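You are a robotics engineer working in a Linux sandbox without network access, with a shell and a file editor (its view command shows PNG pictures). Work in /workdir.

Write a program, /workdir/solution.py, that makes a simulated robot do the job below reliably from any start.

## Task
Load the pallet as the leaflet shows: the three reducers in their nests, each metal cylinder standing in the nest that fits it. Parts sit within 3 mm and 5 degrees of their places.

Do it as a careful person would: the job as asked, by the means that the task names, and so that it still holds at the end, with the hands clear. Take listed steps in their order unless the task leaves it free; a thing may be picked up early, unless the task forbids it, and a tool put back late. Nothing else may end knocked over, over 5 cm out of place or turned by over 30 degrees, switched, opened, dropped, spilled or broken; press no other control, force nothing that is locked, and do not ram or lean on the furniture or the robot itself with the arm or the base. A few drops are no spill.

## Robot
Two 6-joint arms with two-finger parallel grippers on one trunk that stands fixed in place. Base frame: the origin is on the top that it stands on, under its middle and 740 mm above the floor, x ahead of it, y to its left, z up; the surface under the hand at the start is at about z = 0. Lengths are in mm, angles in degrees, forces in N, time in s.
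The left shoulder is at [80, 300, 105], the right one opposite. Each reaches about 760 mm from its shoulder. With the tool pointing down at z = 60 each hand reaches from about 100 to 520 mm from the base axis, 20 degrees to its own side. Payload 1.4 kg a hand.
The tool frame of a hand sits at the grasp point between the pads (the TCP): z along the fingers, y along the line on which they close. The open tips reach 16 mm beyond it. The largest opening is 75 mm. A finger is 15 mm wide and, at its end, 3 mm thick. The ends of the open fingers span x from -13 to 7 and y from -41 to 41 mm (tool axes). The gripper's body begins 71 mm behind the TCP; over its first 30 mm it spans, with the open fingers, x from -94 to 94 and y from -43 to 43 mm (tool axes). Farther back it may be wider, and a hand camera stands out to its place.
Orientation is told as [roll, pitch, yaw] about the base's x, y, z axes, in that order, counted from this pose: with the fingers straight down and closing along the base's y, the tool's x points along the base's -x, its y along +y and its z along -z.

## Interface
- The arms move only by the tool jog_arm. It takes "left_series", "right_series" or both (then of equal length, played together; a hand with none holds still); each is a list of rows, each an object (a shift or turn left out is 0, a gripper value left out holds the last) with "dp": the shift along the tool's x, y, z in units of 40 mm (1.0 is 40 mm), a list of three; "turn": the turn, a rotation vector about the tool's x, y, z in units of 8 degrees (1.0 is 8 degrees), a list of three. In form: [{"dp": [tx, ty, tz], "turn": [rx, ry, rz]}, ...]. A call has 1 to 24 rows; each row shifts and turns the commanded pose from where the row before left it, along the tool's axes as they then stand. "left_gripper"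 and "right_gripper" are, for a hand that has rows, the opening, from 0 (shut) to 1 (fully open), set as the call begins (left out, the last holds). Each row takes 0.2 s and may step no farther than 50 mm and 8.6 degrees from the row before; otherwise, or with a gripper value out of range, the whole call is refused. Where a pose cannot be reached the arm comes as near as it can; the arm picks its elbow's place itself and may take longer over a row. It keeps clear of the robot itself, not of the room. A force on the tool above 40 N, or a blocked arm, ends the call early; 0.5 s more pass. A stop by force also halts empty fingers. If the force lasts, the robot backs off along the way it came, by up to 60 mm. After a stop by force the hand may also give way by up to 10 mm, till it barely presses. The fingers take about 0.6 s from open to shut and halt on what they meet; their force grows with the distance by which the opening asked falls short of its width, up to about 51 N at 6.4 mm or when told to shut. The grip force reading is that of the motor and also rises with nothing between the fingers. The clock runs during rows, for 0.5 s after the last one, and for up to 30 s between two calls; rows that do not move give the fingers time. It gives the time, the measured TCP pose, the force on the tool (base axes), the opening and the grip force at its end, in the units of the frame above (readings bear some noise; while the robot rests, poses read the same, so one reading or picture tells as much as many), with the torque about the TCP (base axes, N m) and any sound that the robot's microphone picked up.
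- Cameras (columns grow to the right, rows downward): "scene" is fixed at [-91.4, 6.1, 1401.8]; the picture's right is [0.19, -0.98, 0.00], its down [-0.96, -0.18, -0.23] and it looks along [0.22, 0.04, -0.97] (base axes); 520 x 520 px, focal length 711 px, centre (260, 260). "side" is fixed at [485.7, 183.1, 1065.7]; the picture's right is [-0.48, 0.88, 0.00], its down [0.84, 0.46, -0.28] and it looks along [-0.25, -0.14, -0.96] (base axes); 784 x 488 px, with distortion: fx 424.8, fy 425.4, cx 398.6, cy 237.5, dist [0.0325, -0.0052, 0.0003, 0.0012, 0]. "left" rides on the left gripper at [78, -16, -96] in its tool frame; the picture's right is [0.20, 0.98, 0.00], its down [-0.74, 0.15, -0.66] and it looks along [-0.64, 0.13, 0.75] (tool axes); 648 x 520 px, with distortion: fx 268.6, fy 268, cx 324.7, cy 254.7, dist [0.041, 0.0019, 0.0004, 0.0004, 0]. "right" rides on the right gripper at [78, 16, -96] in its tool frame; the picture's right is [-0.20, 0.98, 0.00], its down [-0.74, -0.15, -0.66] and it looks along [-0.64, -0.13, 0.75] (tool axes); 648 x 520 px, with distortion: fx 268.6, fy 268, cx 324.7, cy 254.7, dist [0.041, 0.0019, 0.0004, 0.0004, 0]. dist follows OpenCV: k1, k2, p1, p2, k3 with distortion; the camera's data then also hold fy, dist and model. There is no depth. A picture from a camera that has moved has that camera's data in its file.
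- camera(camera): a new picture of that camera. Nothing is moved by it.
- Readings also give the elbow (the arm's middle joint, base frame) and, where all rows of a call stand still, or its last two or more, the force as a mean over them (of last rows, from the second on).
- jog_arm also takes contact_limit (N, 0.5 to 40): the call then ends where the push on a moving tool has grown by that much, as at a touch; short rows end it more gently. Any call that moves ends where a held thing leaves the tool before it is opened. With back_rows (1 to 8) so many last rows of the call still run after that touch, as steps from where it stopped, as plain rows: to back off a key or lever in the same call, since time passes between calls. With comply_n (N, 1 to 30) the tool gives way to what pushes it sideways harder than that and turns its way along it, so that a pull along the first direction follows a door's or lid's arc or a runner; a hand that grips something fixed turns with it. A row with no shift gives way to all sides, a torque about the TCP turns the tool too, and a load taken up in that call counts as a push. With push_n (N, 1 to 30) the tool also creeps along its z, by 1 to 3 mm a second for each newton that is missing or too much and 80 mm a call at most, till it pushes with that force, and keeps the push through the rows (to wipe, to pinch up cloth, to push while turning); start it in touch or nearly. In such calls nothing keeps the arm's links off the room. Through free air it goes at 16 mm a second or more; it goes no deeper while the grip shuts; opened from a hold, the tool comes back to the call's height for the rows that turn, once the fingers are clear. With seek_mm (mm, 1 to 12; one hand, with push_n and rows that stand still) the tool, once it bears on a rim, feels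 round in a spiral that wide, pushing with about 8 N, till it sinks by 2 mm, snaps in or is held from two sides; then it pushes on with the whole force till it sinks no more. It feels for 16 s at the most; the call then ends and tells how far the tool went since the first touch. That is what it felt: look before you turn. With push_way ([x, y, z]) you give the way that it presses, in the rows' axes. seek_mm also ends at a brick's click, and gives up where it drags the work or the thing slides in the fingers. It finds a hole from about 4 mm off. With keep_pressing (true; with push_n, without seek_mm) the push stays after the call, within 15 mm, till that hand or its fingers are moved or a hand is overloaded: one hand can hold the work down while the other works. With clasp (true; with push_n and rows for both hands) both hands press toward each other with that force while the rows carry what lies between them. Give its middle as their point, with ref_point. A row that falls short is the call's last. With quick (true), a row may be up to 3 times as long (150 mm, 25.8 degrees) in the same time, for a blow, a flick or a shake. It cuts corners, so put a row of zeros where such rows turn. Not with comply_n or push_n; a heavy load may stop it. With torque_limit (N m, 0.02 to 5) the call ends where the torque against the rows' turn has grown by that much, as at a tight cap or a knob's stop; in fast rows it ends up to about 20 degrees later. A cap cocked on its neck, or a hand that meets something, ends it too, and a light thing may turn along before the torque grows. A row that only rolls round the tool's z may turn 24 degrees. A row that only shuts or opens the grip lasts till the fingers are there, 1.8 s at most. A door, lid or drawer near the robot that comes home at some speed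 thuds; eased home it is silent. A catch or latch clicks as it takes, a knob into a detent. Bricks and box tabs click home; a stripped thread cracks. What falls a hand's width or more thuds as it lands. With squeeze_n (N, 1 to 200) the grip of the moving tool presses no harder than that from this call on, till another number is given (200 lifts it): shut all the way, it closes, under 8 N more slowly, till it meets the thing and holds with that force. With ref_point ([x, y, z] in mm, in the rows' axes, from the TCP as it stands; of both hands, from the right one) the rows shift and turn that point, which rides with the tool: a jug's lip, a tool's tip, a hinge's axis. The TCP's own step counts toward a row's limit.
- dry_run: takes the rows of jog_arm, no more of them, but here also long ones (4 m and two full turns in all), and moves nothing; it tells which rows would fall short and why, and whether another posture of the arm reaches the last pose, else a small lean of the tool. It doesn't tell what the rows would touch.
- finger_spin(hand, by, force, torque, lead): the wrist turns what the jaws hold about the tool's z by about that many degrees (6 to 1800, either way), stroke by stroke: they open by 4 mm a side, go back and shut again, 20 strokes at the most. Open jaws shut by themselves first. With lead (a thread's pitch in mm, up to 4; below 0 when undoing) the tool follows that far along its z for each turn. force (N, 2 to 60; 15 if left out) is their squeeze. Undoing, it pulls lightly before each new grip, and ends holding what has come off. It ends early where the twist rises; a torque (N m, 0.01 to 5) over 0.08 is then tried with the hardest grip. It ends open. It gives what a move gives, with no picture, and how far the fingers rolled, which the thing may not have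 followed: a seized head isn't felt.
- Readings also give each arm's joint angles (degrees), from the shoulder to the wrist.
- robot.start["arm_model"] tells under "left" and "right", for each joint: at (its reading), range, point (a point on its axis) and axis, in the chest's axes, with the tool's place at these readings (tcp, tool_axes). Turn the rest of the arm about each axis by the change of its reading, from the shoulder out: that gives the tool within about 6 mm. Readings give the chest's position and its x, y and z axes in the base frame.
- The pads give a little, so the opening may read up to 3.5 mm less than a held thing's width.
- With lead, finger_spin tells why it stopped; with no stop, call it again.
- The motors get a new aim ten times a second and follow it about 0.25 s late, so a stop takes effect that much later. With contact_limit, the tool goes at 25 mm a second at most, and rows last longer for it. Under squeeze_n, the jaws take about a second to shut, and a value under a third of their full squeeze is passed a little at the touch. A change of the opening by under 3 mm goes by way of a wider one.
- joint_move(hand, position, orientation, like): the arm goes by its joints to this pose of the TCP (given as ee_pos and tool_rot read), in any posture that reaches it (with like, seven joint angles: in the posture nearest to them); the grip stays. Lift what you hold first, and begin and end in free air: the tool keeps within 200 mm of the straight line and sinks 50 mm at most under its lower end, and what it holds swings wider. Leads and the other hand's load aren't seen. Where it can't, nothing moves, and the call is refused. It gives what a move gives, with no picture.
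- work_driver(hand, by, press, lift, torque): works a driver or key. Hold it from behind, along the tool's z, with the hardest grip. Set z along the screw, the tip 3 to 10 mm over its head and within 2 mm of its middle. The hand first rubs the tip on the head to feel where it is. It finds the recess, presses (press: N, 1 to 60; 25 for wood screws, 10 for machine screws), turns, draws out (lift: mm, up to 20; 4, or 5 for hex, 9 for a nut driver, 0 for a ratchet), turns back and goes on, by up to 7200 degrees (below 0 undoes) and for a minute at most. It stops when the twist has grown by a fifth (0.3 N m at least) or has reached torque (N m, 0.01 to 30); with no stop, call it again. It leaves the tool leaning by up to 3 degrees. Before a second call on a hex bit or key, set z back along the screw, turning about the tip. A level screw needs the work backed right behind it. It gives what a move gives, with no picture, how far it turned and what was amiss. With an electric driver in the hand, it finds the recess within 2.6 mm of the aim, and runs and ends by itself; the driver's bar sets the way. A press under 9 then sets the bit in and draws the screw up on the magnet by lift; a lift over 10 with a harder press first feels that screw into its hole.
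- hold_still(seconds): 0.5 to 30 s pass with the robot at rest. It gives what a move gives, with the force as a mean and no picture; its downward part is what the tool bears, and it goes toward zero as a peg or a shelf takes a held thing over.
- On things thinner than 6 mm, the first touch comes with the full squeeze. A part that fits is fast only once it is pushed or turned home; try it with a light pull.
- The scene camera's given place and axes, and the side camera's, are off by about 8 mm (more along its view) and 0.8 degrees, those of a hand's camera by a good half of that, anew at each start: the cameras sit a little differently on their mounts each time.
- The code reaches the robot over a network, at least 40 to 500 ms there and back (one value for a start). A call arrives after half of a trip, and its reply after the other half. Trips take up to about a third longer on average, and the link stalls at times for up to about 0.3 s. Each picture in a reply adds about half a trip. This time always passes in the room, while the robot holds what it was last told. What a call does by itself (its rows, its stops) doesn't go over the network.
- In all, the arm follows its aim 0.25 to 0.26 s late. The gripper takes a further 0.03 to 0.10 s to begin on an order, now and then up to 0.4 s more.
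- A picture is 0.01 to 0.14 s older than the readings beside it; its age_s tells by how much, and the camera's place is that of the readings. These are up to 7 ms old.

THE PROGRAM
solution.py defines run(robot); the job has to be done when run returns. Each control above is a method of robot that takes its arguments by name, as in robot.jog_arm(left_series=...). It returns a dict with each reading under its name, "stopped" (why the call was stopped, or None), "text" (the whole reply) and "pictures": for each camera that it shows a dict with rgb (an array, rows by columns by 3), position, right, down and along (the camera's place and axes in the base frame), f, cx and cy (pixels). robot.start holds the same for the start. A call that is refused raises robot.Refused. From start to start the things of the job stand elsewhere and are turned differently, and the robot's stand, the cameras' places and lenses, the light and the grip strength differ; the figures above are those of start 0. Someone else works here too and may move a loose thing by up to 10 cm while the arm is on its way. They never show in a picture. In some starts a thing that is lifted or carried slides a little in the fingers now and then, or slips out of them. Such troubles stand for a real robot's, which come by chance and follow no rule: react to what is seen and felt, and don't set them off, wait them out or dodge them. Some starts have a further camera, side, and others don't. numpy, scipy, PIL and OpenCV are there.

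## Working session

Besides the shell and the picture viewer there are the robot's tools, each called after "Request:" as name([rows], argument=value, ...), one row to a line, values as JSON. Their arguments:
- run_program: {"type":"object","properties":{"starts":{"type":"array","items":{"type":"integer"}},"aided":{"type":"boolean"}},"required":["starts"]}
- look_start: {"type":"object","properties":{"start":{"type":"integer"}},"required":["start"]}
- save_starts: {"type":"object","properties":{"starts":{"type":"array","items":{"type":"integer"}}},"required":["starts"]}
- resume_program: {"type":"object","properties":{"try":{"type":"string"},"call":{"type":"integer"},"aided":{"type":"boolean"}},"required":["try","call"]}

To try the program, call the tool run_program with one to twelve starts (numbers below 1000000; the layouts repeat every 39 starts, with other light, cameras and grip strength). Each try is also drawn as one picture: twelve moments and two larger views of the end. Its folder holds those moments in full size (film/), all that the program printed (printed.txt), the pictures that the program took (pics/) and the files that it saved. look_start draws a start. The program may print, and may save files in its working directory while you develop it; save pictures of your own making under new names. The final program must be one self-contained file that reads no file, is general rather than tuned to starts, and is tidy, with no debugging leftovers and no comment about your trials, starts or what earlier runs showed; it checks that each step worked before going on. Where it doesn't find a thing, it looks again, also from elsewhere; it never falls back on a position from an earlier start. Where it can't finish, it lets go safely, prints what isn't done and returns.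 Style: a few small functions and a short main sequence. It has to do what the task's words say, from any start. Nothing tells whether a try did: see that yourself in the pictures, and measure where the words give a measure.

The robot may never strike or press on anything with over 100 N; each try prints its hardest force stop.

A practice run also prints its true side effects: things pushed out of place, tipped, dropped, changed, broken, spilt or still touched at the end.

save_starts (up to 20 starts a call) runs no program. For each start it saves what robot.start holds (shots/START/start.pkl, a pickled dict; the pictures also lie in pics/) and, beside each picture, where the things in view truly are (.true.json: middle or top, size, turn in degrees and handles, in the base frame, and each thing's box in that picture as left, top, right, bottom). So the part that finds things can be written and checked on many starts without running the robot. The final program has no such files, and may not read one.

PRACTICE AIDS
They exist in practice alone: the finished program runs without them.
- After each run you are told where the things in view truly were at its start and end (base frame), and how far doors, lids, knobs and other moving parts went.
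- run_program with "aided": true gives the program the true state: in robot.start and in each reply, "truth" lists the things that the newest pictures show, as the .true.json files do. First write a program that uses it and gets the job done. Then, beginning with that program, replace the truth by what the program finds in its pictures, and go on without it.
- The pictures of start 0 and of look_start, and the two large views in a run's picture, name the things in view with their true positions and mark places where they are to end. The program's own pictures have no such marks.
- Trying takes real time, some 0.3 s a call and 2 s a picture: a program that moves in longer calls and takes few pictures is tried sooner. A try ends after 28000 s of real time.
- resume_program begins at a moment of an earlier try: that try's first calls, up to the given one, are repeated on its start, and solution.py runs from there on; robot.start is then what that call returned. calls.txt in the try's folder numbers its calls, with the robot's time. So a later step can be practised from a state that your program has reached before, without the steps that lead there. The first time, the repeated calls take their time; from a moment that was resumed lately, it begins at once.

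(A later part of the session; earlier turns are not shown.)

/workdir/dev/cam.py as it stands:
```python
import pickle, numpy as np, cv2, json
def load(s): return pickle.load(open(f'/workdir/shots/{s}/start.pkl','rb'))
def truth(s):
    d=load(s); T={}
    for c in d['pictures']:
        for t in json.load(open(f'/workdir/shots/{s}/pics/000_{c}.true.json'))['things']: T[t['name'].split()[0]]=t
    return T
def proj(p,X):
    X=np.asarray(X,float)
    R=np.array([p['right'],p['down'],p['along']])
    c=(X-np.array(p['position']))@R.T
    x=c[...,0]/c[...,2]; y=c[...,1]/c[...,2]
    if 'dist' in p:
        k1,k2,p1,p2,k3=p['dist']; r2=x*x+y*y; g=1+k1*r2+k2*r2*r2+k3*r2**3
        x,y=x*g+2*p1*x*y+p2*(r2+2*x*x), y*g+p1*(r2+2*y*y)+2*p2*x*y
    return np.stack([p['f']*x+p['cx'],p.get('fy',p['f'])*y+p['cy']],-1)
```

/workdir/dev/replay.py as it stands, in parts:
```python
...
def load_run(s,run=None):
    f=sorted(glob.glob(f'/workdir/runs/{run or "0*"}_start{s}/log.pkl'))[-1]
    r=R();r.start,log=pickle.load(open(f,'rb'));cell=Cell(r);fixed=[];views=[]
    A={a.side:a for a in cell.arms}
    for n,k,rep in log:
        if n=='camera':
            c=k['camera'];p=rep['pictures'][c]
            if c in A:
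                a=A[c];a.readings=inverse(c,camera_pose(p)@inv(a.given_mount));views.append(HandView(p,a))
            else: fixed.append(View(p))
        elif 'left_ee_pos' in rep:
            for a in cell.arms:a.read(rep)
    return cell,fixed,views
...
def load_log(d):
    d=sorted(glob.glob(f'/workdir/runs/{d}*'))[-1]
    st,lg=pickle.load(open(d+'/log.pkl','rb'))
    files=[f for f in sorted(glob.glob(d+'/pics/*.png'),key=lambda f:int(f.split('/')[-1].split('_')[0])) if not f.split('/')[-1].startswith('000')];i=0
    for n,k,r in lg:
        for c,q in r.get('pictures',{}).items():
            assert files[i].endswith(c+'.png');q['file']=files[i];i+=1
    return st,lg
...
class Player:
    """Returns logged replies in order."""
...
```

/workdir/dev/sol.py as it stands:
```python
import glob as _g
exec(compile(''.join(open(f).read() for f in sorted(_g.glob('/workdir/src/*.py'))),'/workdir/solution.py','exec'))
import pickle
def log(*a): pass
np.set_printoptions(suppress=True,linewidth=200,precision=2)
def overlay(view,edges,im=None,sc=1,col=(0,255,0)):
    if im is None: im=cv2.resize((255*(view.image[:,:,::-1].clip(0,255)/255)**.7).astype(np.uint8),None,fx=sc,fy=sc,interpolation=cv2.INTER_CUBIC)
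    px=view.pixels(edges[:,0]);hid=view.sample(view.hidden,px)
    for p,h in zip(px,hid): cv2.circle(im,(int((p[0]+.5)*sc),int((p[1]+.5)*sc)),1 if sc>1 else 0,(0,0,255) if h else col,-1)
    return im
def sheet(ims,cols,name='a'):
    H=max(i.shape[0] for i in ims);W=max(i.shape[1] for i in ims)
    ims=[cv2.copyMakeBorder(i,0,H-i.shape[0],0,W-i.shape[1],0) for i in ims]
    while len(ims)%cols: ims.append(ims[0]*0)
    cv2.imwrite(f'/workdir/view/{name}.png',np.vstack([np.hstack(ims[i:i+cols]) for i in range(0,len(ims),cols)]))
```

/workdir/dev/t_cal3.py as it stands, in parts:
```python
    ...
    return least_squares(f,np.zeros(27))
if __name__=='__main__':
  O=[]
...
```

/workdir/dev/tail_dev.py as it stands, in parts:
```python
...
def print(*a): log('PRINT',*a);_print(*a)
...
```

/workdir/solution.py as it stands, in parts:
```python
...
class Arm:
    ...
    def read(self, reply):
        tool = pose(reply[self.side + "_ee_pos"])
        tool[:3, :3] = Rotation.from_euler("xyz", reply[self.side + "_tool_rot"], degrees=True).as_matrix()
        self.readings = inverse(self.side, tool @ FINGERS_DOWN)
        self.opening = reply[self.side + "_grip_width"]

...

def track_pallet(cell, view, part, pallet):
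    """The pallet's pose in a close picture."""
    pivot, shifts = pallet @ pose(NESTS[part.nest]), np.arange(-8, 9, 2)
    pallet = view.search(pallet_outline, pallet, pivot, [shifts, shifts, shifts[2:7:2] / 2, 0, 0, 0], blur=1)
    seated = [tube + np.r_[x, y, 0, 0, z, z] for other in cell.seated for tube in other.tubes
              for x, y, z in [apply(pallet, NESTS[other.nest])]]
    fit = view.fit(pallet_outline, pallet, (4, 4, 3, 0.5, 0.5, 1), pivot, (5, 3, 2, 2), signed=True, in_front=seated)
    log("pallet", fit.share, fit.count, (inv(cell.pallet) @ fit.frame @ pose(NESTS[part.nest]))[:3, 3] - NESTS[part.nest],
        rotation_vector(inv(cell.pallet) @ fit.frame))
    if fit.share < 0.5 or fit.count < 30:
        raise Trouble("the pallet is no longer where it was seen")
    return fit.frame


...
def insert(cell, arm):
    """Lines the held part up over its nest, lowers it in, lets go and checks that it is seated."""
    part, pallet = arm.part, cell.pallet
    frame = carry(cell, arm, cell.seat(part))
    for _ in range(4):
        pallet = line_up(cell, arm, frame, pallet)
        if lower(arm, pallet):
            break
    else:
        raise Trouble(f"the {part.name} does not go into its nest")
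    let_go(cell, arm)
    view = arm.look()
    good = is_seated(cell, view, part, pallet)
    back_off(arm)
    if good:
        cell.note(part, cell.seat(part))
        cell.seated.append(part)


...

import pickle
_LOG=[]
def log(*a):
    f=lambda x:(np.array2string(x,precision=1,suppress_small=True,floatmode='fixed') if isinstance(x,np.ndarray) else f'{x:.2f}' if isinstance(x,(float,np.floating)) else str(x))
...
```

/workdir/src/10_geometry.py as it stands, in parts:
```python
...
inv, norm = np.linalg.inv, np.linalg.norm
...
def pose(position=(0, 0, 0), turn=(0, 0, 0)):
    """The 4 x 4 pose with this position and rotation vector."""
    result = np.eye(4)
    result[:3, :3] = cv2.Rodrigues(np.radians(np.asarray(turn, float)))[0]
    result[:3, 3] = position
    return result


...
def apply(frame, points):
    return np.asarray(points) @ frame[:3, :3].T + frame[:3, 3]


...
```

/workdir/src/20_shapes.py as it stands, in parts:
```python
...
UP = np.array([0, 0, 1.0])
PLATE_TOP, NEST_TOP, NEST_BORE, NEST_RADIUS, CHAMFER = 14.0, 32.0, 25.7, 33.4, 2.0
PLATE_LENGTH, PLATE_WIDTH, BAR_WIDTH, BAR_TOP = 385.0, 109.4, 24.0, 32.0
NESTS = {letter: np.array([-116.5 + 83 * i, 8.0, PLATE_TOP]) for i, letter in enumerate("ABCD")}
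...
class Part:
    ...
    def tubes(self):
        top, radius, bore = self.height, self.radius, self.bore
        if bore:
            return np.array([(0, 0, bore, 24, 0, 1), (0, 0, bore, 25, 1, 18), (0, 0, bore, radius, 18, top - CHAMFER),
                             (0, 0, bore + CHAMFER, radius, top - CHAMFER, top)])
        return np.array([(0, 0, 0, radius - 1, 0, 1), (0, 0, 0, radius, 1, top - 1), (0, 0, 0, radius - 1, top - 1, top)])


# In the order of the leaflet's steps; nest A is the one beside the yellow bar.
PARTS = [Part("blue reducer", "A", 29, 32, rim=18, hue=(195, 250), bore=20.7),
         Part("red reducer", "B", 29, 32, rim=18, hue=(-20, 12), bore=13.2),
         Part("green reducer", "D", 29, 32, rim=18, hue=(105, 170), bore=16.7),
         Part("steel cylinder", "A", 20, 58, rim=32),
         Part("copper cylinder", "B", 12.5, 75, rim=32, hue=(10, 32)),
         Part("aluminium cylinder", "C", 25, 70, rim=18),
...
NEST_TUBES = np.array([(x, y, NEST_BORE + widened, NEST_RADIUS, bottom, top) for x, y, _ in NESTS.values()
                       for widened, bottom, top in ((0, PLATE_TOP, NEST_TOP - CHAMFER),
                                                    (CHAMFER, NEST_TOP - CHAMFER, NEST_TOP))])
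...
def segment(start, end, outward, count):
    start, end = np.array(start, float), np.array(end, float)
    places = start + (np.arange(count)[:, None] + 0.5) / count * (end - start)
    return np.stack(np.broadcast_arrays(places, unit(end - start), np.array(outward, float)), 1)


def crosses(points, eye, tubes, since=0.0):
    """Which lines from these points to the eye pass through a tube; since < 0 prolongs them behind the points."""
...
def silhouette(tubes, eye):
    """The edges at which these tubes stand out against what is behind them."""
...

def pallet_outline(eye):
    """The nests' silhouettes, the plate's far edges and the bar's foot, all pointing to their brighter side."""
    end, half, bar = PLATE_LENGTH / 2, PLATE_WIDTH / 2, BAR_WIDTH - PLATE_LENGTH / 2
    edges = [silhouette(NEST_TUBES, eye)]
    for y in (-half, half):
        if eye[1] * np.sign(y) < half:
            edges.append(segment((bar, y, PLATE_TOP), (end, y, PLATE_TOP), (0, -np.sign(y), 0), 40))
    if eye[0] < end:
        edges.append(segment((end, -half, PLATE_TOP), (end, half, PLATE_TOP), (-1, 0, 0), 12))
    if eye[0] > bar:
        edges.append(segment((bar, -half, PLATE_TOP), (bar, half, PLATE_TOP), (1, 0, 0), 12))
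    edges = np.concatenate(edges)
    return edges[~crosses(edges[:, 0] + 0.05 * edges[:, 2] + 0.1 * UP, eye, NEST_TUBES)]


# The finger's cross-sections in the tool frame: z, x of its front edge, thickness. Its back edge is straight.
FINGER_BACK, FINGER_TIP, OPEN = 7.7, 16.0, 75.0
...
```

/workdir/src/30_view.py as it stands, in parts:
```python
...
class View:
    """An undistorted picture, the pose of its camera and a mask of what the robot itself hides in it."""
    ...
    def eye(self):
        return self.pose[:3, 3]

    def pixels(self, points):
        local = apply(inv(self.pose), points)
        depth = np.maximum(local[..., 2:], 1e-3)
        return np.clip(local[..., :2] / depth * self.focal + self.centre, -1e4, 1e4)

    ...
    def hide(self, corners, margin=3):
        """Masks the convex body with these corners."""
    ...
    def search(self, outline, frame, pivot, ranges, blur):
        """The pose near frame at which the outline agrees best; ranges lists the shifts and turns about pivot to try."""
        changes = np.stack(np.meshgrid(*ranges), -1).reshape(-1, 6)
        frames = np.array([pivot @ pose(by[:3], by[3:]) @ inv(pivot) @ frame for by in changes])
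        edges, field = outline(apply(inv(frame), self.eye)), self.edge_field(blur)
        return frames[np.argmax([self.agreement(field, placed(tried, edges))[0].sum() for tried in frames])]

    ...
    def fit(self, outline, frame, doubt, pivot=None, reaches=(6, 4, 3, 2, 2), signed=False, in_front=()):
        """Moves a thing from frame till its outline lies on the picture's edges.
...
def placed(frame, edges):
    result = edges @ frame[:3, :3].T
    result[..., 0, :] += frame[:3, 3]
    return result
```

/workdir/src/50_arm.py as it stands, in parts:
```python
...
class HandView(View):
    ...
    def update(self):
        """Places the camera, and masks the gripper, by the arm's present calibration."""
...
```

```bash
cd /workdir && sed -n '/^\[113\]/,/^\[160\]/p' runs/014_start3/trace.txt | cut -c1-220; echo; sed -n '/^\[579\]/,/^\[1023\]/p' runs/014_start4/trace.txt | cut -c1-150; echo; sed -n '/^\[372\]/,/^\[402\]/p' runs/014_start2/trace.txt | cut -c1-150
```

```text
[113] PLAN red reducer left 2.12 None
[116] spot 0.80 [-3.0  0.0  0.0]
[116] pick 40 0.93 [287.6 643.3   2.9] [  2.7  -3.9 118.0]
[118] pick 0 1.00 [284.8 644.4   3.7] [ 2.1  5.7 40.1]
[121] pick 0 0.96 [285.1 643.9   3.9] [ 0.6  0.5 -0.1]
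[122] grip 56.60 58
[123] STOP time: 207.7
left_ee_pos: [298.1, 648.0, 75.6]
left_tool_rot: [-0.3, -21.0, 56.2]
left_ft_force: [0.4, -0.2, 0.2]
left_wrist_torque: [-0.04, -0.01, -0.01]
left_grip_width: 0.0
left_grip_force: 40.8
left_joint angles: [-55.7, 23.8, 0.0, 87.1, 48.2, 89.9, 0.5]
left_elbow: [131.1, 404.9, 347.0]
right_ee_pos: [179.5, -300.7, 189.6]
right_tool_rot: [-0.2, -24.2, 0.2]
right_ft_force: [0.1, 0.5, 0.7]
right_wrist_torque: [0.04, 0.0, 0.0]
right_grip_width: 75.0
right_grip_force: 0.1
right_joint angles: [0.0, -42.2, 0.0, 115.9, 82.0, 90.1, -0.3]
right_elbow: [-96.9, -300.0, 301.1]
left joints allow a turn about the tool's z of: [120.0, -120.0]
chest position: [0.0, 0.0, 105.1]
chest axes: [[1.0, 0.0, 0.0], [0.0, 1.0, 0.0], [0.0, 0.0, 1.0]]
stopped in row 6 (left hand): the held thing left the tool; the commanded pose is now the measured one
[124] PRINT Trying again: the left arm was stopped: stopped in row 6 (left hand): the held thing left the tool; the commanded pose is now the measured one.
[152] PLAN red reducer left 2.11 None
[156] spot 0.85 [0.0 0.0 0.0]
[156] pick 40 0.93 [274.3 648.6   3.3] [ -0.3  -3.8 112.5]
[158] pick 0 0.97 [272.6 649.2   4.1] [-1.7  3.2 41.3]
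[161] pick 0 0.94 [271.5 649.4   4.2] [0.6 1.6 0.7]
[162] grip 56.30 58
[164] lag [-0.0 -0.9  0.5  0.1 -0.1 -0.1] [  2.5   2.8 106.8] 56.30
[166] held 0.49 0.79 [-0.4  0.5 -5.8] [0.0 3.4 0.0]
[166] pallet 0.97 181 [-0.6  1.1  1.1] [-0.2  0.1 -0.2]
[166]    line [-1.0  1.9 99.9] 3.54 55.90
[168] held 0.78 0.71 [-0.7  0.0  0.5] [ 0.0  0.6 -0.0]
[168] pallet 0.96 149 [0.3 1.1 2.2] [-0.0  0.2 -0.0]
[168]    line [ 0.3  1.6 36.5] 1.19 55.90
[172] held 0.74 0.74 [-0.2  0.0  0.1] [-0.0  0.2  0.0]
[172] pallet 0.97 153 [0.1 1.5 2.1] [0.1 0.1 0.0]
[172]    line [ 0.6 -1.9 26.1] 0.99 55.90
[176] held 0.81 0.81 [ 0.2  0.0 -0.2] [-0.1 -0.4  0.0]
[176] pallet 0.98 139 [-0.1  1.2  2.5] [ 0.1  0.1 -0.1]
[176]    line [-0.2  0.6 21.5] 0.63 55.90
[177]    lower 6.54 [0.8 0.7 7.4]
[178]    lower -4 [1.0 0.7 0.6]
[181] pallet 0.97 177 [-0.0  1.4  2.1] [ 0.1  0.1 -0.1]
[181] seated 0.57 21 [-2.2 -1.6 -1.9] [ 0.6  0.3 -0.0]
[196] PLAN green reducer left 2.61 None
[200] spot 0.73 [3.0 3.0 0.0]
[200] pick 40 0.91 [205.7 385.3   2.7] [ -3.4  -1.3 114.9]
[202] pick 0 0.78 [205.0 385.4   4.0] [-2.1  0.7 38.5]
[206] pick 0 0.81 [205.1 385.2   4.3] [ 1.2 -0.1  0.4]
[207] grip 56.70 58
[209] lag [ 0.1  0.2  0.0  0.5 -0.0 -0.1] [  2.1   2.0 105.4] 56.70
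[211] held 0.83 0.83 [-1.2  0.4  1.0] [-0.1  1.1  0.0]
[211] pallet 0.93 155 [0.4 1.7 1.3] [-0.3  0.1 -0.1]
[211]    line [ -2.4  -2.0 104.9] 0.90 56.70
[215] held 0.84 0.83 [-0.3 -0.0  0.1] [-0.1  0.7  0.0]
[215] pallet 0.94 135 [-0.5  1.2  3.0] [-0.2  0.1 -0.2]
[215]    line [-0.8  3.7 35.5] 1.42 56.70
[218] held 0.84 0.84 [ 0.0  0.0 -0.0] [-0.0 -0.2  0.0]
[218] pallet 0.90 123 [-0.1  1.7  2.9] [-0.2  0.0 -0.1]
[218]    line [-0.3 -0.9 23.4] 1.00 56.70
[219]    lower 8.36 [-0.8  1.1  7.9]
[220]    lower -4 [-0.6  1.4  0.5]
[223] pallet 0.92 149 [-0.3  1.2  2.6] [-0.1  0.1 -0.2]
[223] seated 0.79 49 [-0.6  0.1  0.0] [ 0.7  0.7 -0.0]
[224] PLAN steel cylinder left 2.90 None
[228] spot 0.70 [-3.0  3.0  0.0]
[228] pick 40 0.64 [343.0 -42.0   1.2] [  4.1   2.7 120.3]
[231] pick 0 0.77 [342.5 -41.5   4.2] [-1.1 -1.4 35.8]
[234] pick 0 0.68 [342.2 -41.7   3.9] [ 0.1 -0.5  0.8]
[235] grip 39.60 40
[237] lag [-0.0 -1.6 -0.9 -0.3 -0.0 -0.0] [-0.8  0.6 92.3] 39.60
[239] held 0.78 0.75 [ 0.5  0.2 -0.3] [ 0.1 -0.3  0.0]
[239] pallet 1.00 87 [-1.3  0.6  1.5] [-0.1  0.1 -0.3]
[239]    line [  4.2   5.7 102.8] 0.75 39.60
[241] held 0.80 0.80 [-0.2 -0.2  0.2] [-0.3 -0.5  0.0]
[241] pallet 0.99 84 [-0.5  0.6  2.2] [-0.1  0.3 -0.3]
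[241]    line [-0.9  1.0 52.4] 0.56 39.60
[245] held 0.85 0.80 [-0.2 -0.0  0.1] [-0.0  0.1  0.0]
[245] pallet 0.96 82 [0.2 0.6 2.7] [-0.1  0.3 -0.3]
[245]    line [-0.5  0.4 36.2] 0.80 39.60
[246]    lower 21.22 [ 0.0  1.0 21.8]
[247]    lower 6.82 [-0.8  1.4  6.5]
[248]    lower -4 [-0.3  1.4  1.4]
[251] pallet 0.97 91 [0.4 1.5 1.4] [ 0.1  0.0 -0.0]
[251] seated 0.75 38 [-1.8 -2.0 -0.5] [ 0.1 -0.0  0.0]
[252] PLAN copper cylinder left 1.42 None
[255] spot 0.73 [0.0 0.0 0.0]
[255] pick 40 0.89 [261.8 181.9   4.5] [  1.5   1.7 112.6]
[257] pick 0 0.96 [262.6 182.8   4.8] [-4.3  0.8 36.9]
[260] pick 0 0.95 [262.0 181.9   4.2] [-0.2 -0.4  0.5]
[261] grip 24.60 25.00
[263] lag [ 0.1 -0.3 -0.2 -0.0  0.1 -0.0] [  2.6  -1.3 105.2] 24.60
[265] held 0.89 0.88 [ 0.1  0.1 -0.4] [-0.2  0.5  0.0]
[265] pallet 0.93 258 [-0.9  0.9  1.2] [-0.0  0.1 -0.0]
[265]    line [  2.4   1.8 100.5] 1.38 24.60
[268] held 0.88 0.78 [-0.2 -0.1 -0.1] [-0.2  0.2  0.0]
[268] pallet 0.98 260 [-0.2  0.9  2.5] [-0.1  0.0 -0.2]
[268]    line [-0.8 -1.5 51.3] 0.31 24.60
[272] held 0.80 0.79 [-0.1  0.0  0.0] [ 0.1  0.2 -0.0]
[272] pallet 0.98 254 [-0.1  0.9  2.6] [-0.0  0.1 -0.1]
[272]    line [-0.6 -0.5 37.2] 0.16 24.60
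[273]    lower 22.16 [-0.8  0.5 24.8]
[274]    lower 9.77 [-0.5  0.6 12.4]
[275]    lower -2.56 [-0.3  0.5  1.0]
[276]    lower -4 [-0.5  0.5  1.2]
[279] pallet 0.97 259 [-0.8  1.3  2.0] [ 0.1  0.1 -0.2]
[279] seated 0.74 43 [ 0.3 -4.0 -1.4] [-0.1 -0.5 -0.0]
[280] PLAN aluminium cylinder left 1.54 None
[283] spot 0.84 [3.0 3.0 0.0]
[283] pick 40 0.97 [250.8 -86.1   4.2] [  2.4   6.7 114.6]
[285] pick 0 0.99 [250.8 -85.8   4.5] [-0.2  1.4 40.7]
[289] pick 0 0.88 [250.9 -85.5   4.5] [ 1.0  1.0 -0.4]
[290] grip 49.50 50
[292] lag [ 0.0 -1.0 -0.2 -0.2  0.0 -0.0] [  1.8  -1.5 103.0] 49.50
[294] held 0.83 0.83 [0.1 0.1 0.0] [-0.2 -0.5  0.0]
[294] pallet 0.96 142 [0.3 0.7 1.6] [-0.5 -0.3 -0.0]
[294]    line [ 2.5  0.0 97.5] 1.23 49.50
[297] held 0.77 0.77 [-0.0 -0.0 -0.0] [-0.1  0.0  0.0]
[297] pallet 1.00 117 [0.5 1.0 2.1] [-0.4 -0.3 -0.1]
[297]    line [ 0.5 -2.2 37.7] 0.64 49.50
[301] held 0.83 0.83 [-0.0  0.0  0.0] [-0.0  0.1  0.0]
[301] pallet 0.89 94 [0.2 1.1 2.5] [-0.4 -0.2 -0.1]
[301]    line [-0.1  0.9 22.1] 0.61 49.50
[302]    lower 7.05 [-1.2  0.8  7.5]
[303]    lower -4 [-1.0  1.9  1.9]
[306] pallet 1.00 99 [-0.6  1.3  1.6] [-0.3 -0.2 -0.1]
[306] seated 0.69 44 [-0.2 -0.2  1.3] [-0.8  0.6 -0.0]
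[307] PLAN brass cylinder left 1.56 None
[310] spot 0.83 [-3.0  3.0  0.0]
[310] pick 40 1.00 [365.3  30.1   3.9] [  0.5   3.0 109.9]
[312] pick 0 1.00 [365.5  30.0   3.9] [-2.2 -1.0 41.0]
[315] pick 0 0.94 [364.9  29.5   3.5] [ 0.7 -0.8  1.0]
[316] grip 31.60 32
[318] lag [ 0.1 -1.0 -0.4 -0.1  0.0  0.1] [  2.4  -0.1 104.4] 31.60
[320] held 0.80 0.80 [-0.0  0.4  0.0] [-0.1 -0.5  0.0]
[320] pallet 0.91 61 [-0.2  0.6  2.4] [-0.4 -0.1  0.1]
[320]    line [-3.0  4.5 91.7] 2.27 31.60
[322] held 0.83 0.86 [-0.2 -0.1 -0.0] [-0.1  0.1  0.0]
[322] pallet 0.86 51 [0.8 1.4 3.0] [-0.5 -0.3  0.1]
[322]    line [-2.5 -2.1 49.9] 0.88 31.60
[324] held 0.81 0.85 [-0.1 -0.1  0.1] [-0.1  0.2  0.0]
[324] pallet 0.90 57 [0.6 1.2 2.7] [-0.6 -0.4  0.2]
[324]    line [ 0.6 -0.5 36.8] 0.97 31.60
[325]    lower 21.85 [-0.7  0.4 23.7]
[326]    lower 8.68 [-0.8  0.9  9.6]
[327]    lower -4 [-0.3  1.2  1.8]
[330] pallet 0.86 54 [-0.5  1.2  1.4] [-0.6 -0.5 -0.0]
[330] seated 0.62 34 [ 3.9 -2.1 -1.4] [-0.2  0.1 -0.0]
[331] PLAN brass cylinder left 2.98 None
[334] spot 0.54 [ 0.0 -3.0  0.0]
[334] pick 40 0.96 [400.6 434.6  17.7] [  0.9  -2.8 115.8]
[336] pick 0 0.98 [399.3 436.2  18.1] [-3.4  3.2 39.3]
[341] pick 0 0.94 [398.8 436.2  17.6] [0.7 0.5 1.2]
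[342] grip 31.60 32
[344] lag [-0.0 -1.1  0.2 -0.8  0.0 -0.0] [ -0.9  -0.6 102.4] 31.60
[346] held 0.81 0.81 [0.2 0.7 0.0] [ 0.1 -0.5  0.0]
[346] pallet 0.89 56 [0.5 1.2 2.9] [-0.3 -0.1  0.1]
[346]    line [-2.3  1.8 91.6] 1.78 31.60
[349] held 0.79 0.79 [-0.1 -0.1 -0.0] [-0.1  0.2  0.0]
[349] pallet 0.90 56 [0.8 1.1 2.7] [-0.5 -0.3  0.2]
[349]    line [ 0.4 -2.5 52.9] 0.50 31.60
[353] held 0.81 0.81 [ 0.0 -0.0 -0.1] [-0.1  0.1  0.0]
[353] pallet 0.87 55 [1.1 1.5 2.3] [-0.6 -0.4  0.2]
[353]    line [-0.1 -0.9 38.0] 0.65 31.60
[354]    lower 22.98 [-0.7 -0.2 24.8]
[355]    lower 9.79 [-0.9  0.1 11.3]
[356]    lower -3.68 [-1.3  0.0  2.2]
[357]    lower -4 [-0.3  0.3  2.1]
[360] pallet 0.89 56 [-0.0  1.3  1.4] [-0.5 -0.6 -0.1]
[360] seated 0.60 31 [ 5.9 -4.0 -2.9] [-0.0  0.1  0.0]
[361] PLAN brass cylinder left 2.93 None
[364] spot 0.57 [ 0.0 -3.0  0.0]
[364] pick 40 0.96 [400.7 435.0  18.1] [  5.0  -0.1 116.8]
[366] pick 0 1.00 [400.4 437.1  17.3] [-4.3  0.9 38.2]
[369] pick 0 0.92 [399.8 436.9  17.6] [0.4 1.2 0.0]
[370] grip 31.60 32
[372] lag [-0.0 -1.1 -0.6 -0.4  0.1 -0.0] [-3.6 -2.1 98.8] 31.60
[374] held 0.82 0.82 [-0.1  0.5  0.1] [ 0.1 -0.3  0.0]
[374] pallet 0.90 56 [0.5 1.1 2.6] [-0.4 -0.1  0.0]
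[374]    line [-1.6  2.1 95.1] 1.60 31.60
[377] held 0.82 0.81 [-0.1 -0.1 -0.1] [-0.1 -0.0 -0.0]
[377] pallet 0.90 56 [1.0 1.4 2.6] [-0.5 -0.3  0.3]
[377]    line [ 0.1 -3.1 53.6] 0.75 31.60
[379] held 0.82 0.82 [-0.2 -0.1  0.2] [-0.1  0.2  0.0]
[379] pallet 0.90 57 [1.0 1.4 2.8] [-0.5 -0.4  0.2]
[379]    line [ 0.0  0.2 37.6] 0.75 31.60
[380]    lower 22.58 [ 0.3  0.6 23.5]
[381]    lower 8.55 [ 0.4  0.9 10.5]
[382]    lower -4 [-0.2  0.6  2.0]
[385] pallet 0.89 66 [0.1 1.2 1.7] [-0.4 -0.6 -0.1]
[385] seated 0.48 26 [ 6.0 -3.9 -2.8] [-0.4  0.3  0.0]
[386] PLAN brass cylinder left 2.94 None
[389] spot 0.55 [ 0.0 -3.0  0.0]
[389] pick 40 0.98 [401.0 435.6  17.9] [  0.9   0.0 116.9]
[391] pick 0 1.00 [399.5 436.9  18.2] [ 0.3  1.1 38.7]
[394] pick 0 0.90 [399.1 437.5  17.8] [0.0 1.6 1.6]
[396] pick 0 0.94 [399.1 437.6  17.8] [0.1 0.2 0.2]
[397] grip 31.60 32
[399] lag [ 0.0 -0.9 -0.5 -0.3  0.1  0.0] [ -3.9  -1.2 101.9] 31.60
[401] held 0.85 0.85 [ 0.3  0.6 -0.0] [ 0.1 -0.5  0.0]
[401] pallet 0.91 59 [1.2 1.3 2.5] [-0.3 -0.2  0.1]
[401]    line [-2.2  3.0 94.8] 1.70 31.60
[404] held 0.82 0.80 [-0.1 -0.1 -0.1] [-0.2  0.0  0.0]
[404] pallet 0.92 58 [1.1 1.7 2.8] [-0.5 -0.3  0.3]
[404]    line [ 0.5 -0.8 50.1] 0.05 31.60
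[408] held 0.81 0.81 [-0.1  0.0  0.0] [-0.0  0.4  0.0]
[408] pallet 0.89 56 [1.2 1.7 2.6] [-0.6 -0.4  0.2]
[408]    line [ 0.9 -1.5 38.3] 0.37 31.60
[412] held 0.84 0.75 [-0.1 -0.0  0.1] [ 0.0  0.1 -0.0]
[412] pallet 0.90 57 [1.2 1.7 2.5] [-0.5 -0.4  0.2]
[412]    line [ 0.1  0.7 38.3] 0.49 31.60
[413]    lower 23.26 [ 0.0  0.6 25.0]
[414]    lower 9.98 [-0.0  0.7 10.8]
[415]    lower -4 [0.2 1.2 2.0]
[418] pallet 0.89 63 [-0.5  1.2  2.0] [-0.5 -0.6 -0.0]
[418] seated 0.50 27 [ 5.9 -4.0 -3.0] [-0.1  0.1  0.0]
[419] PLAN brass cylinder left 2.91 None
[422] spot 0.54 [ 0.0 -3.0  0.0]
[422] pick 40 0.93 [400.6 435.9  17.6] [  3.7  -2.2 118.9]
[424] pick 0 1.00 [399.6 437.4  17.6] [-3.7  0.7 39.1]
[427] pick 0 0.92 [399.3 437.0  17.9] [0.6 0.5 0.2]
[428] grip 31.60 32
[430] lag [-0.0 -1.0 -0.9  0.2  0.0 -0.0] [ -4.1  -1.9 102.7] 31.60
[432] held 0.82 0.82 [0.3 0.4 0.0] [ 0.0 -0.3  0.0]
[432] pallet 0.91 59 [0.5 1.0 2.6] [-0.3 -0.1  0.0]
[432]    line [-1.1  2.5 94.2] 1.62 31.60
[435] held 0.76 0.76 [-0.2 -0.1  0.0] [-0.1  0.0  0.0]
[435] pallet 0.89 57 [1.1 1.5 2.8] [-0.5 -0.3  0.2]
[435]    line [ 0.4 -1.2 52.3] 0.25 31.60
[439] held 0.82 0.76 [ 0.2 -0.1 -0.1] [-0.1  0.0  0.0]
[439] pallet 0.91 60 [0.9 1.3 2.7] [-0.4 -0.5  0.1]
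[439]    line [-2.7  4.8 36.0] 1.14 31.60
[443] held 0.82 0.80 [-0.1  0.1 -0.2] [0.0 0.4 0.0]
[443] pallet 0.90 57 [1.0 1.5 2.5] [-0.4 -0.7  0.1]
[443]    line [ 0.4 -0.6 38.0] 1.46 31.60
[444]    lower 23.00 [-0.3  0.2 23.8]
[445]    lower 8.78 [-1.0  0.4  8.9]
[446]    lower -4 [-1.4  0.4  2.0]
[449] pallet 0.90 60 [0.8 1.7 1.8] [-0.4 -0.8  0.1]
[449] seated 0.63 31 [ 5.9 -2.1 -2.6] [-0.2 -0.0 -0.0]
[450] PLAN brass cylinder left 3.02 None
[453] spot 0.55 [0.0 0.0 0.0]
[453] pick 40 0.96 [400.3 435.8  17.4] [  0.8  -1.1 117.7]
[455] pick 0 1.00 [399.3 436.5  17.5] [-0.7  0.6 38.5]
[458] pick 0 1.00 [399.6 435.6  17.8] [0.9 0.1 0.6]
[459] grip 31.50 32
[461] lag [ 0.0 -0.8 -0.1 -0.3 -0.0 -0.3] [ -2.8  -0.9 105.0] 31.50
[463] held 0.84 0.83 [ 0.2  0.6 -0.1] [ 0.0 -0.3  0.0]
[463] pallet 0.91 61 [0.5 1.3 2.2] [-0.4 -0.2  0.0]
[463]    line [-1.3  3.4 90.9] 2.07 31.50
[466] held 0.81 0.80 [-0.1 -0.1  0.0] [-0.2 -0.1  0.0]
[466] pallet 0.90 56 [0.6 1.4 2.6] [-0.5 -0.4  0.2]
[466]    line [-0.8 -1.5 51.0] 0.56 31.50
[469] held 0.79 0.79 [-0.1 -0.0 -0.0] [-0.0  0.2  0.0]
[469] pallet 0.90 57 [-0.0  1.4  2.5] [-0.5 -0.4  0.1]
[469]    line [ 0.7  0.3 38.0] 0.58 31.50
[470]    lower 23.00 [ 0.3  0.6 22.5]
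[471]    lower 7.52 [0.3 0.8 9.7]
[472]    lower -4 [0.2 0.8 2.1]
[475] pallet 0.91 68 [0.3 1.5 1.9] [-0.3 -0.6 -0.0]
[475] seated 0.56 30 [ 6.0 -4.1 -3.4] [-0.4  0.1  0.0]
[476] PLAN brass cylinder left 2.99 None
[479] spot 0.57 [ 0.0 -3.0  0.0]
[479] pick 40 0.94 [400.5 435.7  18.0] [  0.9  -0.4 117.8]
[481] pick 0 1.00 [399.9 435.7  18.4] [-2.5 -0.5 37.3]
[484] pick 0 0.92 [399.5 437.6  17.5] [-0.6  1.0  1.6]
[485] grip 31.60 32
[487] lag [-0.0 -1.0 -0.3 -0.6  0.1 -0.1] [ -2.7  -1.4 100.0] 31.60
[489] held 0.86 0.86 [-0.3  0.8  0.2] [-0.0 -0.3  0.0]
[489] pallet 0.99 71 [-0.1  1.3  4.2] [ 0.0 -0.4  0.0]
[489]    line [-0.1  3.3 92.1] 1.50 31.60
[491] held 0.82 0.82 [-0.2 -0.1  0.0] [-0.2 -0.1  0.0]
[491] pallet 0.91 61 [0.1 1.8 4.2] [-0.1 -0.5  0.1]
[491]    line [-1.5  0.7 52.1] 0.43 31.60
[495] held 0.86 0.86 [-0.0  0.0 -0.0] [-0.0  0.4  0.0]
[495] pallet 0.77 56 [0.3 2.0 4.2] [-0.1 -0.5  0.1]
[495]    line [-1.0  1.5 37.7] 1.02 31.60
[499] held 0.85 0.85 [ 0.1  0.0 -0.1] [ 0.1  0.1 -0.0]
[499] pallet 0.77 54 [0.7 2.2 4.5] [-0.1 -0.6  0.2]
[499]    line [ 0.4 -0.6 35.8] 1.08 31.60
[500]    lower 20.84 [-0.1 -0.4 20.9]
[501]    lower 5.93 [-0.7  0.1  6.2]
[502]    lower -4 [-0.1  0.4 -0.2]
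[505] pallet 0.75 54 [-0.8  2.1  3.4] [ 0.0 -0.5  0.1]
[505] seated 0.75 39 [ 3.8 -2.4 -2.3] [-0.8  0.2  0.0]
[506] PLAN brass cylinder left 2.96 None
[509] spot 0.54 [0.0 0.0 0.0]
[509] pick 40 0.98 [400.2 435.7  18.2] [  3.5  -1.5 114.1]
[511] pick 0 1.00 [399.5 436.3  18.2] [ 0.0  0.8 39.5]
[514] pick 0 1.00 [399.4 436.5  17.7] [-0.4  1.1  1.3]
[515] grip 31.60 32
[517] lag [ 0.0 -1.0 -0.9 -0.1  0.1 -0.0] [-4.3 -2.0 98.4] 31.60
[519] held 0.86 0.86 [-0.0  0.5  0.1] [-0.0 -0.3  0.0]
[519] pallet 0.97 69 [0.3 1.8 4.2] [-0.0 -0.3  0.1]
[519]    line [-0.3  1.9 92.8] 1.25 31.60
[522] held 0.83 0.81 [-0.1 -0.0 -0.0] [-0.1 -0.1  0.0]
[522] pallet 0.86 60 [0.4 2.1 4.4] [-0.0 -0.4  0.2]
[522]    line [-0.3 -2.3 53.9] 0.77 31.60
[526] held 0.80 0.75 [-0.0 -0.1  0.1] [-0.1 -0.1 -0.0]
[526] pallet 0.78 58 [0.1 1.9 3.8] [-0.0 -0.5  0.2]
[526]    line [-1.8  4.1 38.2] 0.37 31.60
[529] held 0.81 0.74 [-0.1  0.1  0.1] [ 0.1  0.1 -0.0]
[529] pallet 0.79 58 [-0.0  2.0  4.4] [-0.0 -0.5  0.1]
[529]    line [-0.6  0.6 36.6] 0.31 31.60
[530]    lower 21.60 [-0.3 -0.1 24.1]
[531]    lower 9.09 [ 0.1 -0.4 11.6]
[532]    lower -3.39 [-0.4 -0.7  0.3]
[533]    lower -4 [-0.5 -0.7  0.2]
[536] pallet 0.80 53 [-0.2  2.1  3.5] [ 0.0 -0.4  0.1]
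[536] seated 0.77 40 [ 3.9 -1.9 -2.1] [ 0.3 -0.1 -0.0]
[537] PRINT Stopped: the brass cylinder could not be loaded.
[537] PRINT Not done: brass cylinder

[579] PLAN brass cylinder right 1.45 None
[582] spot 0.71 [ 0.0 -6.0  0.0]
[582] pick 40 0.91 [ 400.9 -205.3    0.6] [  1.4  -7.6 119.5]
[584] pick 0 0.94 [ 401.9 -203.9    0.6] [-3.4  0.9 39.5]
[589] pick 0 0.72 [ 405.0 -202.7   -1.5] [-1.7  0.9  5.2]
[593] pick 0 0.69 [ 404.5 -202.2   -1.6] [-1.1  1.1  1.2]
[594] grip 31.70 32
[596] lag [-0.0 -0.5 -0.9 -1.6 -0.1  0.0] [ -5.4  -1.5 100.4] 31.70
[598] held 0.65 0.59 [-1.8  0.0  1.5] [ 0.3 -0.2 -0.0]
[598] pallet 0.74 17 [ 3.1 -8.0 -0.0] [ 0.2 -0.1 -1.2]
[598] PRINT Trying again: the pallet is no longer where it was seen.
[603] held 0.81 0.68 [-0.5  0.0  0.4] [ 0.1  0.1 -0.0]
[607] held 0.85 0.64 [-0.1 -0.0  0.0] [ 0.0  0.0 -0.0]
[1023] PLAN brass cylinder right 1.46 [ 110.0 -100.0    0.0]

[372] PLAN brass cylinder left 1.90 None
[375] spot 0.53 [  9.0 -18.0   0.0]
[397] PLAN brass cylinder left 3.30 None
[400] spot 0.59 [0.0 0.0 0.0]
[400] pick 40 0.99 [ 196.4 -189.0    9.2] [ 1.0  2.3 98.8]
[402] pick 0 0.93 [ 194.8 -188.5    9.6] [ 3.7 -6.0 41.2]
```

```bash
cd /workdir/dev && cat > t_moves.py <<'E'
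# true movements of parts seen in aided logs
from replay import *
import sys
for d in sys.argv[1:]:
    st,lg=load_log(d);last={};print('==',d)
    for i,(n,k,r) in enumerate([('s',{},st)]+lg):
        t=r.get('truth') or []
        t=t['things'] if isinstance(t,dict) else t
        for x in t:
            c=np.array(x['centre']);nm=x['name']
            tab=c[2]<x['size'][2]/2+3 or x.get('tilt',0)>20 and c[2]<45
            if tab:
                if nm in last and norm(last[nm][1]-c)>3: print(i,r.get('time'),nm,last[nm][0],last[nm][1],'->',c,x.get('tilt'))
                last[nm]=(i,c)
E
python3 t_moves.py 014_start2 014_start3 014_start4 014_start5 013
```

```text
== 014_start2
== 014_start3
123 207.7 red reducer 122 [307. 637.  16.] -> [294. 642.  16.] 0
== 014_start4
610 555.3 brass cylinder 594 [ 388. -201.   33.] -> [ 340. -376.   33.] 1
1044 666.2 brass cylinder 1034 [ 341. -376.   33.] -> [  96. -106.   33.] 1
1045 667.7 brass cylinder 1044 [  96. -106.   33.] -> [  97. -102.   34.] 1
1599 791.6 brass cylinder 1593 [  97. -102.   33.] -> [114. 112.  34.] 4
1603 796.6 brass cylinder 1599 [114. 112.  34.] -> [114. 115.  33.] 2
2124 932.2 brass cylinder 2109 [114. 117.  33.] -> [ 341. -375.   33.] 1
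2558 1042.9 brass cylinder 2549 [ 342. -376.   33.] -> [  96. -104.   34.] 1
3111 1168.8 brass cylinder 3105 [  96. -104.   33.] -> [112. 108.  34.] 4
3115 1173.6 brass cylinder 3112 [112. 111.  34.] -> [114. 115.  34.] 1
3116 1175.1 brass cylinder 3115 [114. 115.  34.] -> [115. 118.  33.] 1
3668 1319.7 brass cylinder 3653 [115. 118.  33.] -> [ 336. -377.   35.] 1
4121 1444.7 brass cylinder 4111 [ 338. -378.   33.] -> [  96. -105.   33.] 1
== 014_start5
== 013
```

```bash
cd /workdir/dev && cat > t_pic.py <<'E'
# montage of the pictures taken at given call numbers: t_pic.py run:call,call ...
from replay import *
import sys
ims=[]
for arg in sys.argv[2:]:
    d,calls=arg.split(':');st,lg=load_log(d)
    for c in map(int,calls.split(',')):
        while not lg[c-1][2].get('pictures'): c-=1
        p=list(lg[c-1][2]['pictures'].values())[0];im=cv2.imread(p['file'])
        im=cv2.resize((255*(im/255)**.75).astype(np.uint8),None,fx=float(sys.argv[1]),fy=float(sys.argv[1]),interpolation=cv2.INTER_AREA)
        cv2.putText(im,f'{d}:{c}',(4,14),0,.5,(0,255,255));ims.append(im)
sheet(ims,min(len(ims),int(2/float(sys.argv[1]))))
E
python3 t_pic.py 0.66 014_start4:598,281,593 014_start3:324,330,181
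```

```text
(no output)
```

View /workdir/view/a.png

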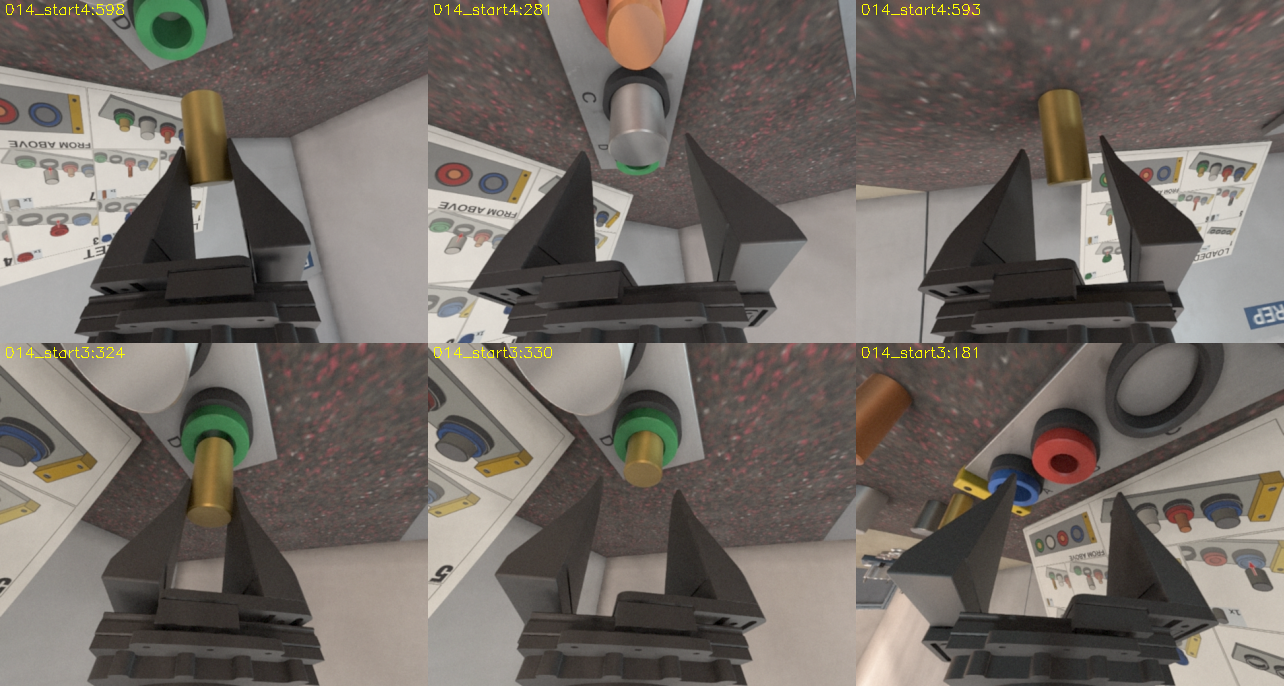

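```bash
cd /workdir/dev
cat > t_collect.py <<'E'
# replays a run with its own solution.py and dumps the arguments of perception calls
import sys,pickle,glob
from replay import Player,np,copy
d=sys.argv[1];src=open(sorted(glob.glob(f'/workdir/runs/{d}*'))[-1]+'/solution.py').read().split('\nimport pickle\n')[0]
G={'log':lambda*a:None,'__name__':'__main__'};exec(src,G)
r=Player(d);out=[]
def pack(v): return dict(image=v.image.astype(np.float16),hidden=v.hidden.copy(),border=v.border,pose=v.pose,tool=v.tool,focal=v.focal,centre=v.centre)
def hook(name):
    f=G[name]
    def g(cell,view,part,pallet):
        arm=view.arm
        if name=='is_seated' or arm.part: out.append(dict(kind=name,i=r.i,view=pack(view),part=part.name,pallet=pallet,seated=[p.name for p in cell.seated],held=arm.held,cellpallet=cell.pallet))
        if r.i>600: raise KeyboardInterrupt
        return f(cell,view,part,pallet)
    G[name]=g
hook('is_seated');hook('track_pallet')
try: G['run'](r)
except (KeyboardInterrupt,AssertionError) as e: print('ended',repr(e))
pickle.dump(out,open(f'/tmp/set_{d}.pkl','wb'));print(d,len(out),r.i)
E
export OMP_NUM_THREADS=1; (python3 t_collect.py 014_start2; python3 t_collect.py 014_start4) > /tmp/o1 2>&1 & (python3 t_collect.py 014_start3; python3 t_collect.py 014_start5) > /tmp/o2 2>&1; wait; tail -n 4 /tmp/o1 /tmp/o2
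```

```text
==> /tmp/o1 <==
014_start2 41 473
Trying again: the pallet is no longer where it was seen.
ended KeyboardInterrupt()
014_start4 38 2113

==> /tmp/o2 <==
Not done: brass cylinder
014_start3 62 537
The pallet is loaded.
014_start5 51 409
```

```bash
cd /workdir && python3 - <<'E'
p='src/20_shapes.py';s=open(p).read()
a=s.index('def pallet_outline');b=s.index("# The finger's cross-sections")
s=s[:a]+'''def exposed(edges, eye, load):
    """Those of these edges that neither the nests nor the parts in them hide."""
    tubes = np.concatenate([NEST_TUBES] + [part.seated_tubes for part in load])
    return edges[~crosses(edges[:, 0] + 0.05 * edges[:, 2] + 0.1 * UP, eye, tubes)]


def seated_outline(eye, part, load):
    """The outline of a part in its nest, in the pallet's frame; of a reducer only the flange stands out."""
    return exposed(silhouette(part.seated_tubes[2 if part.bore else 1:], eye), eye, load)


def pallet_outline(eye, load=()):
    """The nests with the reducers in them, the plate's far edges and the bar's foot; the plate is the brighter side."""
    end, half, bar = PLATE_LENGTH / 2, PLATE_WIDTH / 2, BAR_WIDTH - PLATE_LENGTH / 2
    edges = [silhouette(NEST_TUBES, eye)] + [seated_outline(eye, part, []) for part in load if part.bore]
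    for y in (-half, half):
        if eye[1] * np.sign(y) < half:
            edges.append(segment((bar, y, PLATE_TOP), (end, y, PLATE_TOP), (0, -np.sign(y), 0), 40))
    if eye[0] < end:
        edges.append(segment((end, -half, PLATE_TOP), (end, half, PLATE_TOP), (-1, 0, 0), 12))
    if eye[0] > bar:
        edges.append(segment((bar, -half, PLATE_TOP), (bar, half, PLATE_TOP), (1, 0, 0), 12))
    return exposed(np.concatenate(edges), eye, load)


'''+s[b:]
s=s.replace('''(0, 0, 0, radius - 1, top - 1, top)])
''','''(0, 0, 0, radius - 1, top - 1, top)])

    @property
    def seated_tubes(self):
        x, y, z = NESTS[self.nest]
        return self.tubes + (x, y, 0, 0, z, z)
''')
open(p,'w').write(s)
E
cat > dev/t_set.py <<'E'
from replay import *
import sys
BY={p.name:p for p in PARTS}
def unpack(d):
    v=View.__new__(View);v.__dict__.update(d);v.image=v.image.astype(np.float32);return v
def items(d):
    for it in pickle.load(open(f'/tmp/set_{d}.pkl','rb')):
        yield it['i'],it['kind'],unpack(it['view']),BY[it['part']],it['pallet'],[BY[n] for n in it['seated']],it['held']
def tp(view,part,pallet,load):
    pivot, shifts = pallet @ pose(NESTS[part.nest]), np.arange(-8, 9, 2)
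    o=lambda eye:pallet_outline(eye,load)
    pallet = view.search(o, pallet, pivot, [shifts, shifts, shifts[2:7:2] / 2, 0, 0, 0], blur=1)
    return view.fit(o, pallet, (4, 4, 3, 0.5, 0.5, 1), pivot, (5, 3, 2, 2)),o
if __name__=='__main__':
  ims=[]
  for d in sys.argv[1:]:
    for i,kind,v,part,pallet,load,held in items(d):
        if kind!='is_seated': continue
        load=load+[part]
        f,o=tp(v,part,pallet,load)
        so=lambda eye:seated_outline(eye,part,load)
        pivot=f.frame@pose(NESTS[part.nest])
        g=v.fit(so,f.frame,(.7,.7,4,.7,.7,.01),pivot,(4,3,2,2))
        m=inv(pivot)@g.frame@pose(NESTS[part.nest])
        print(d[-2:],i,part.name[:5],f'{f.share:.2f}',f.count,(inv(pallet)@pivot)[:3,3]-NESTS[part.nest],f'{g.share:.2f}',g.count,m[:3,3])
        im=overlay(v,placed(f.frame,o(apply(inv(f.frame),v.eye))),sc=2);im=overlay(v,placed(g.frame,so(apply(inv(g.frame),v.eye))),im,2,(255,0,255))
        x,y=(2*v.pixels(apply(pivot,[0,0,30]))).astype(int);x=np.clip(x,160,1100);y=max(y,160);ims.append(im[y-160:y+160,x-160:x+160])
  sheet(ims[:12],4)
E
cd dev; python3 t_set.py 014_start3 014_start2 014_start4 014_start5
```

```text
t3 112 blue  0.89 298 [-0.99 -0.24  0.49] 0.76 76 [-0.11  0.16  0.22]
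t3 181 red r 0.78 275 [ 0.12  0.29 -0.02] 0.74 70 [0.14 0.32 0.34]
t3 223 green 0.81 212 [-0.15 -0.47 -0.19] 0.73 68 [-0.65  0.01 -0.01]
t3 251 steel 0.75 188 [ 0.08  0.83 -1.42] 0.94 46 [0.21 0.49 2.03]
t3 279 coppe 0.89 436 [-0.71  0.5  -0.51] 0.98 55 [-0.29  0.05  1.28]
t3 306 alumi 0.87 188 [-0.93  0.27 -0.64] 0.89 56 [-0.32  1.12  1.88]
t3 330 brass 0.75 101 [-1.4   0.17 -0.47] 0.96 50 [-0.2   0.21  1.75]
t3 360 brass 0.77 104 [-1.48 -0.01 -0.09] 0.96 50 [-0.24 -0.01  1.98]
t3 385 brass 0.78 111 [-1.02 -0.05 -0.57] 0.98 49 [0.04 0.09 2.03]
t3 418 brass 0.78 108 [-1.93 -0.27  0.08] 0.98 49 [0.   0.24 1.95]
t3 449 brass 0.74 102 [-0.39  0.31 -0.22] 1.00 50 [-0.14  0.22  1.9 ]
t3 475 brass 0.76 108 [ 0.14  0.28 -0.12] 1.00 50 [0.1  0.15 1.52]
t3 505 brass 0.81 111 [-1.42 -0.23 -1.08] 1.00 49 [-0.11 -0.01  0.84]
t3 536 brass 0.69 93 [-0.36 -0.17 -0.91] 1.00 50 [-0.16 -0.42  0.76]
t2 72 blue  0.87 338 [ 0.61 -0.28  0.34] 0.78 78 [-0.26 -0.41  0.37]
t2 99 red r 0.81 343 [-1.12  0.36  0.21] 0.80 78 [-0.18 -0.73  0.27]
t2 138 green 0.85 248 [ 0.48 -0.61 -0.08] 0.79 77 [-0.43 -0.05  0.06]
t2 225 steel 0.82 325 [-1.1  -0.64  0.07] 0.68 32 [-0.14 -0.3   1.42]
t2 258 coppe 0.89 419 [-0.16 -0.09 -0.32] 0.95 53 [-0.34 -0.03  1.58]
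t2 347 alumi 0.86 307 [-1.44  0.48 -0.27] 0.94 58 [-0.45 -0.92  1.54]
t2 437 brass 0.80 226 [ 0.89 -1.68 -0.11] 0.98 47 [-0.07 -0.01  0.91]
t2 471 brass 0.89 152 [-0.54  0.37 -0.65] 0.84 42 [-0.04 -0.34  0.33]
t4 80 blue  0.89 317 [-0.44  0.41  0.02] 0.74 73 [-0.32  0.13  0.07]
t4 106 red r 0.83 289 [-0.14  0.69  0.04] 0.77 75 [-0.24  0.14 -0.14]
t4 131 red r 0.82 289 [0.4  0.44 0.32] 0.83 78 [-0.16  0.03  0.02]
t4 157 green 0.83 247 [-0.14 -0.04  0.03] 0.79 79 [-0.01  0.3   0.13]
t4 189 steel 0.85 358 [-0.62 -0.46 -0.94] 0.78 38 [-0.47  0.14  1.94]
t4 216 coppe 0.84 278 [-0.81 -0.32 -0.8 ] 1.00 56 [-0.63 -0.01  1.21]
t4 281 alumi 0.92 146 [-0.57  1.18 -0.3 ] 0.80 49 [-0.9   0.22  1.37]
t5 95 blue  0.87 357 [-1.32 -0.17 -0.27] 0.73 70 [-0.32  0.02 -0.03]
t5 122 red r 0.76 276 [0.7  0.83 0.06] 0.79 76 [0.04 0.37 0.33]
t5 155 red r 0.85 289 [ 0.87  1.16 -0.14] 0.78 75 [-0.13  0.49 -0.19]
t5 182 green 0.75 178 [-0.13  0.08 -0.07] 0.76 75 [-0.03  0.23  0.2 ]
t5 242 steel 0.83 255 [ 0.32 -0.94 -0.52] 0.77 36 [-0.23 -0.83  1.14]
t5 280 coppe 0.82 272 [-1.15  0.61 -0.7 ] 0.84 46 [ 0.22 -0.4   1.95]
t5 323 coppe 0.82 273 [-0.01 -0.   -0.88] 0.71 39 [-0.1  -0.13  1.29]
t5 355 alumi 0.81 158 [-0.53 -0.61 -0.92] 0.98 62 [-0.65 -0.83  2.14]
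t5 407 brass 0.73 95 [-0.47 -0.04 -0.51] 0.94 46 [ 0.09 -0.65  0.9 ]
```

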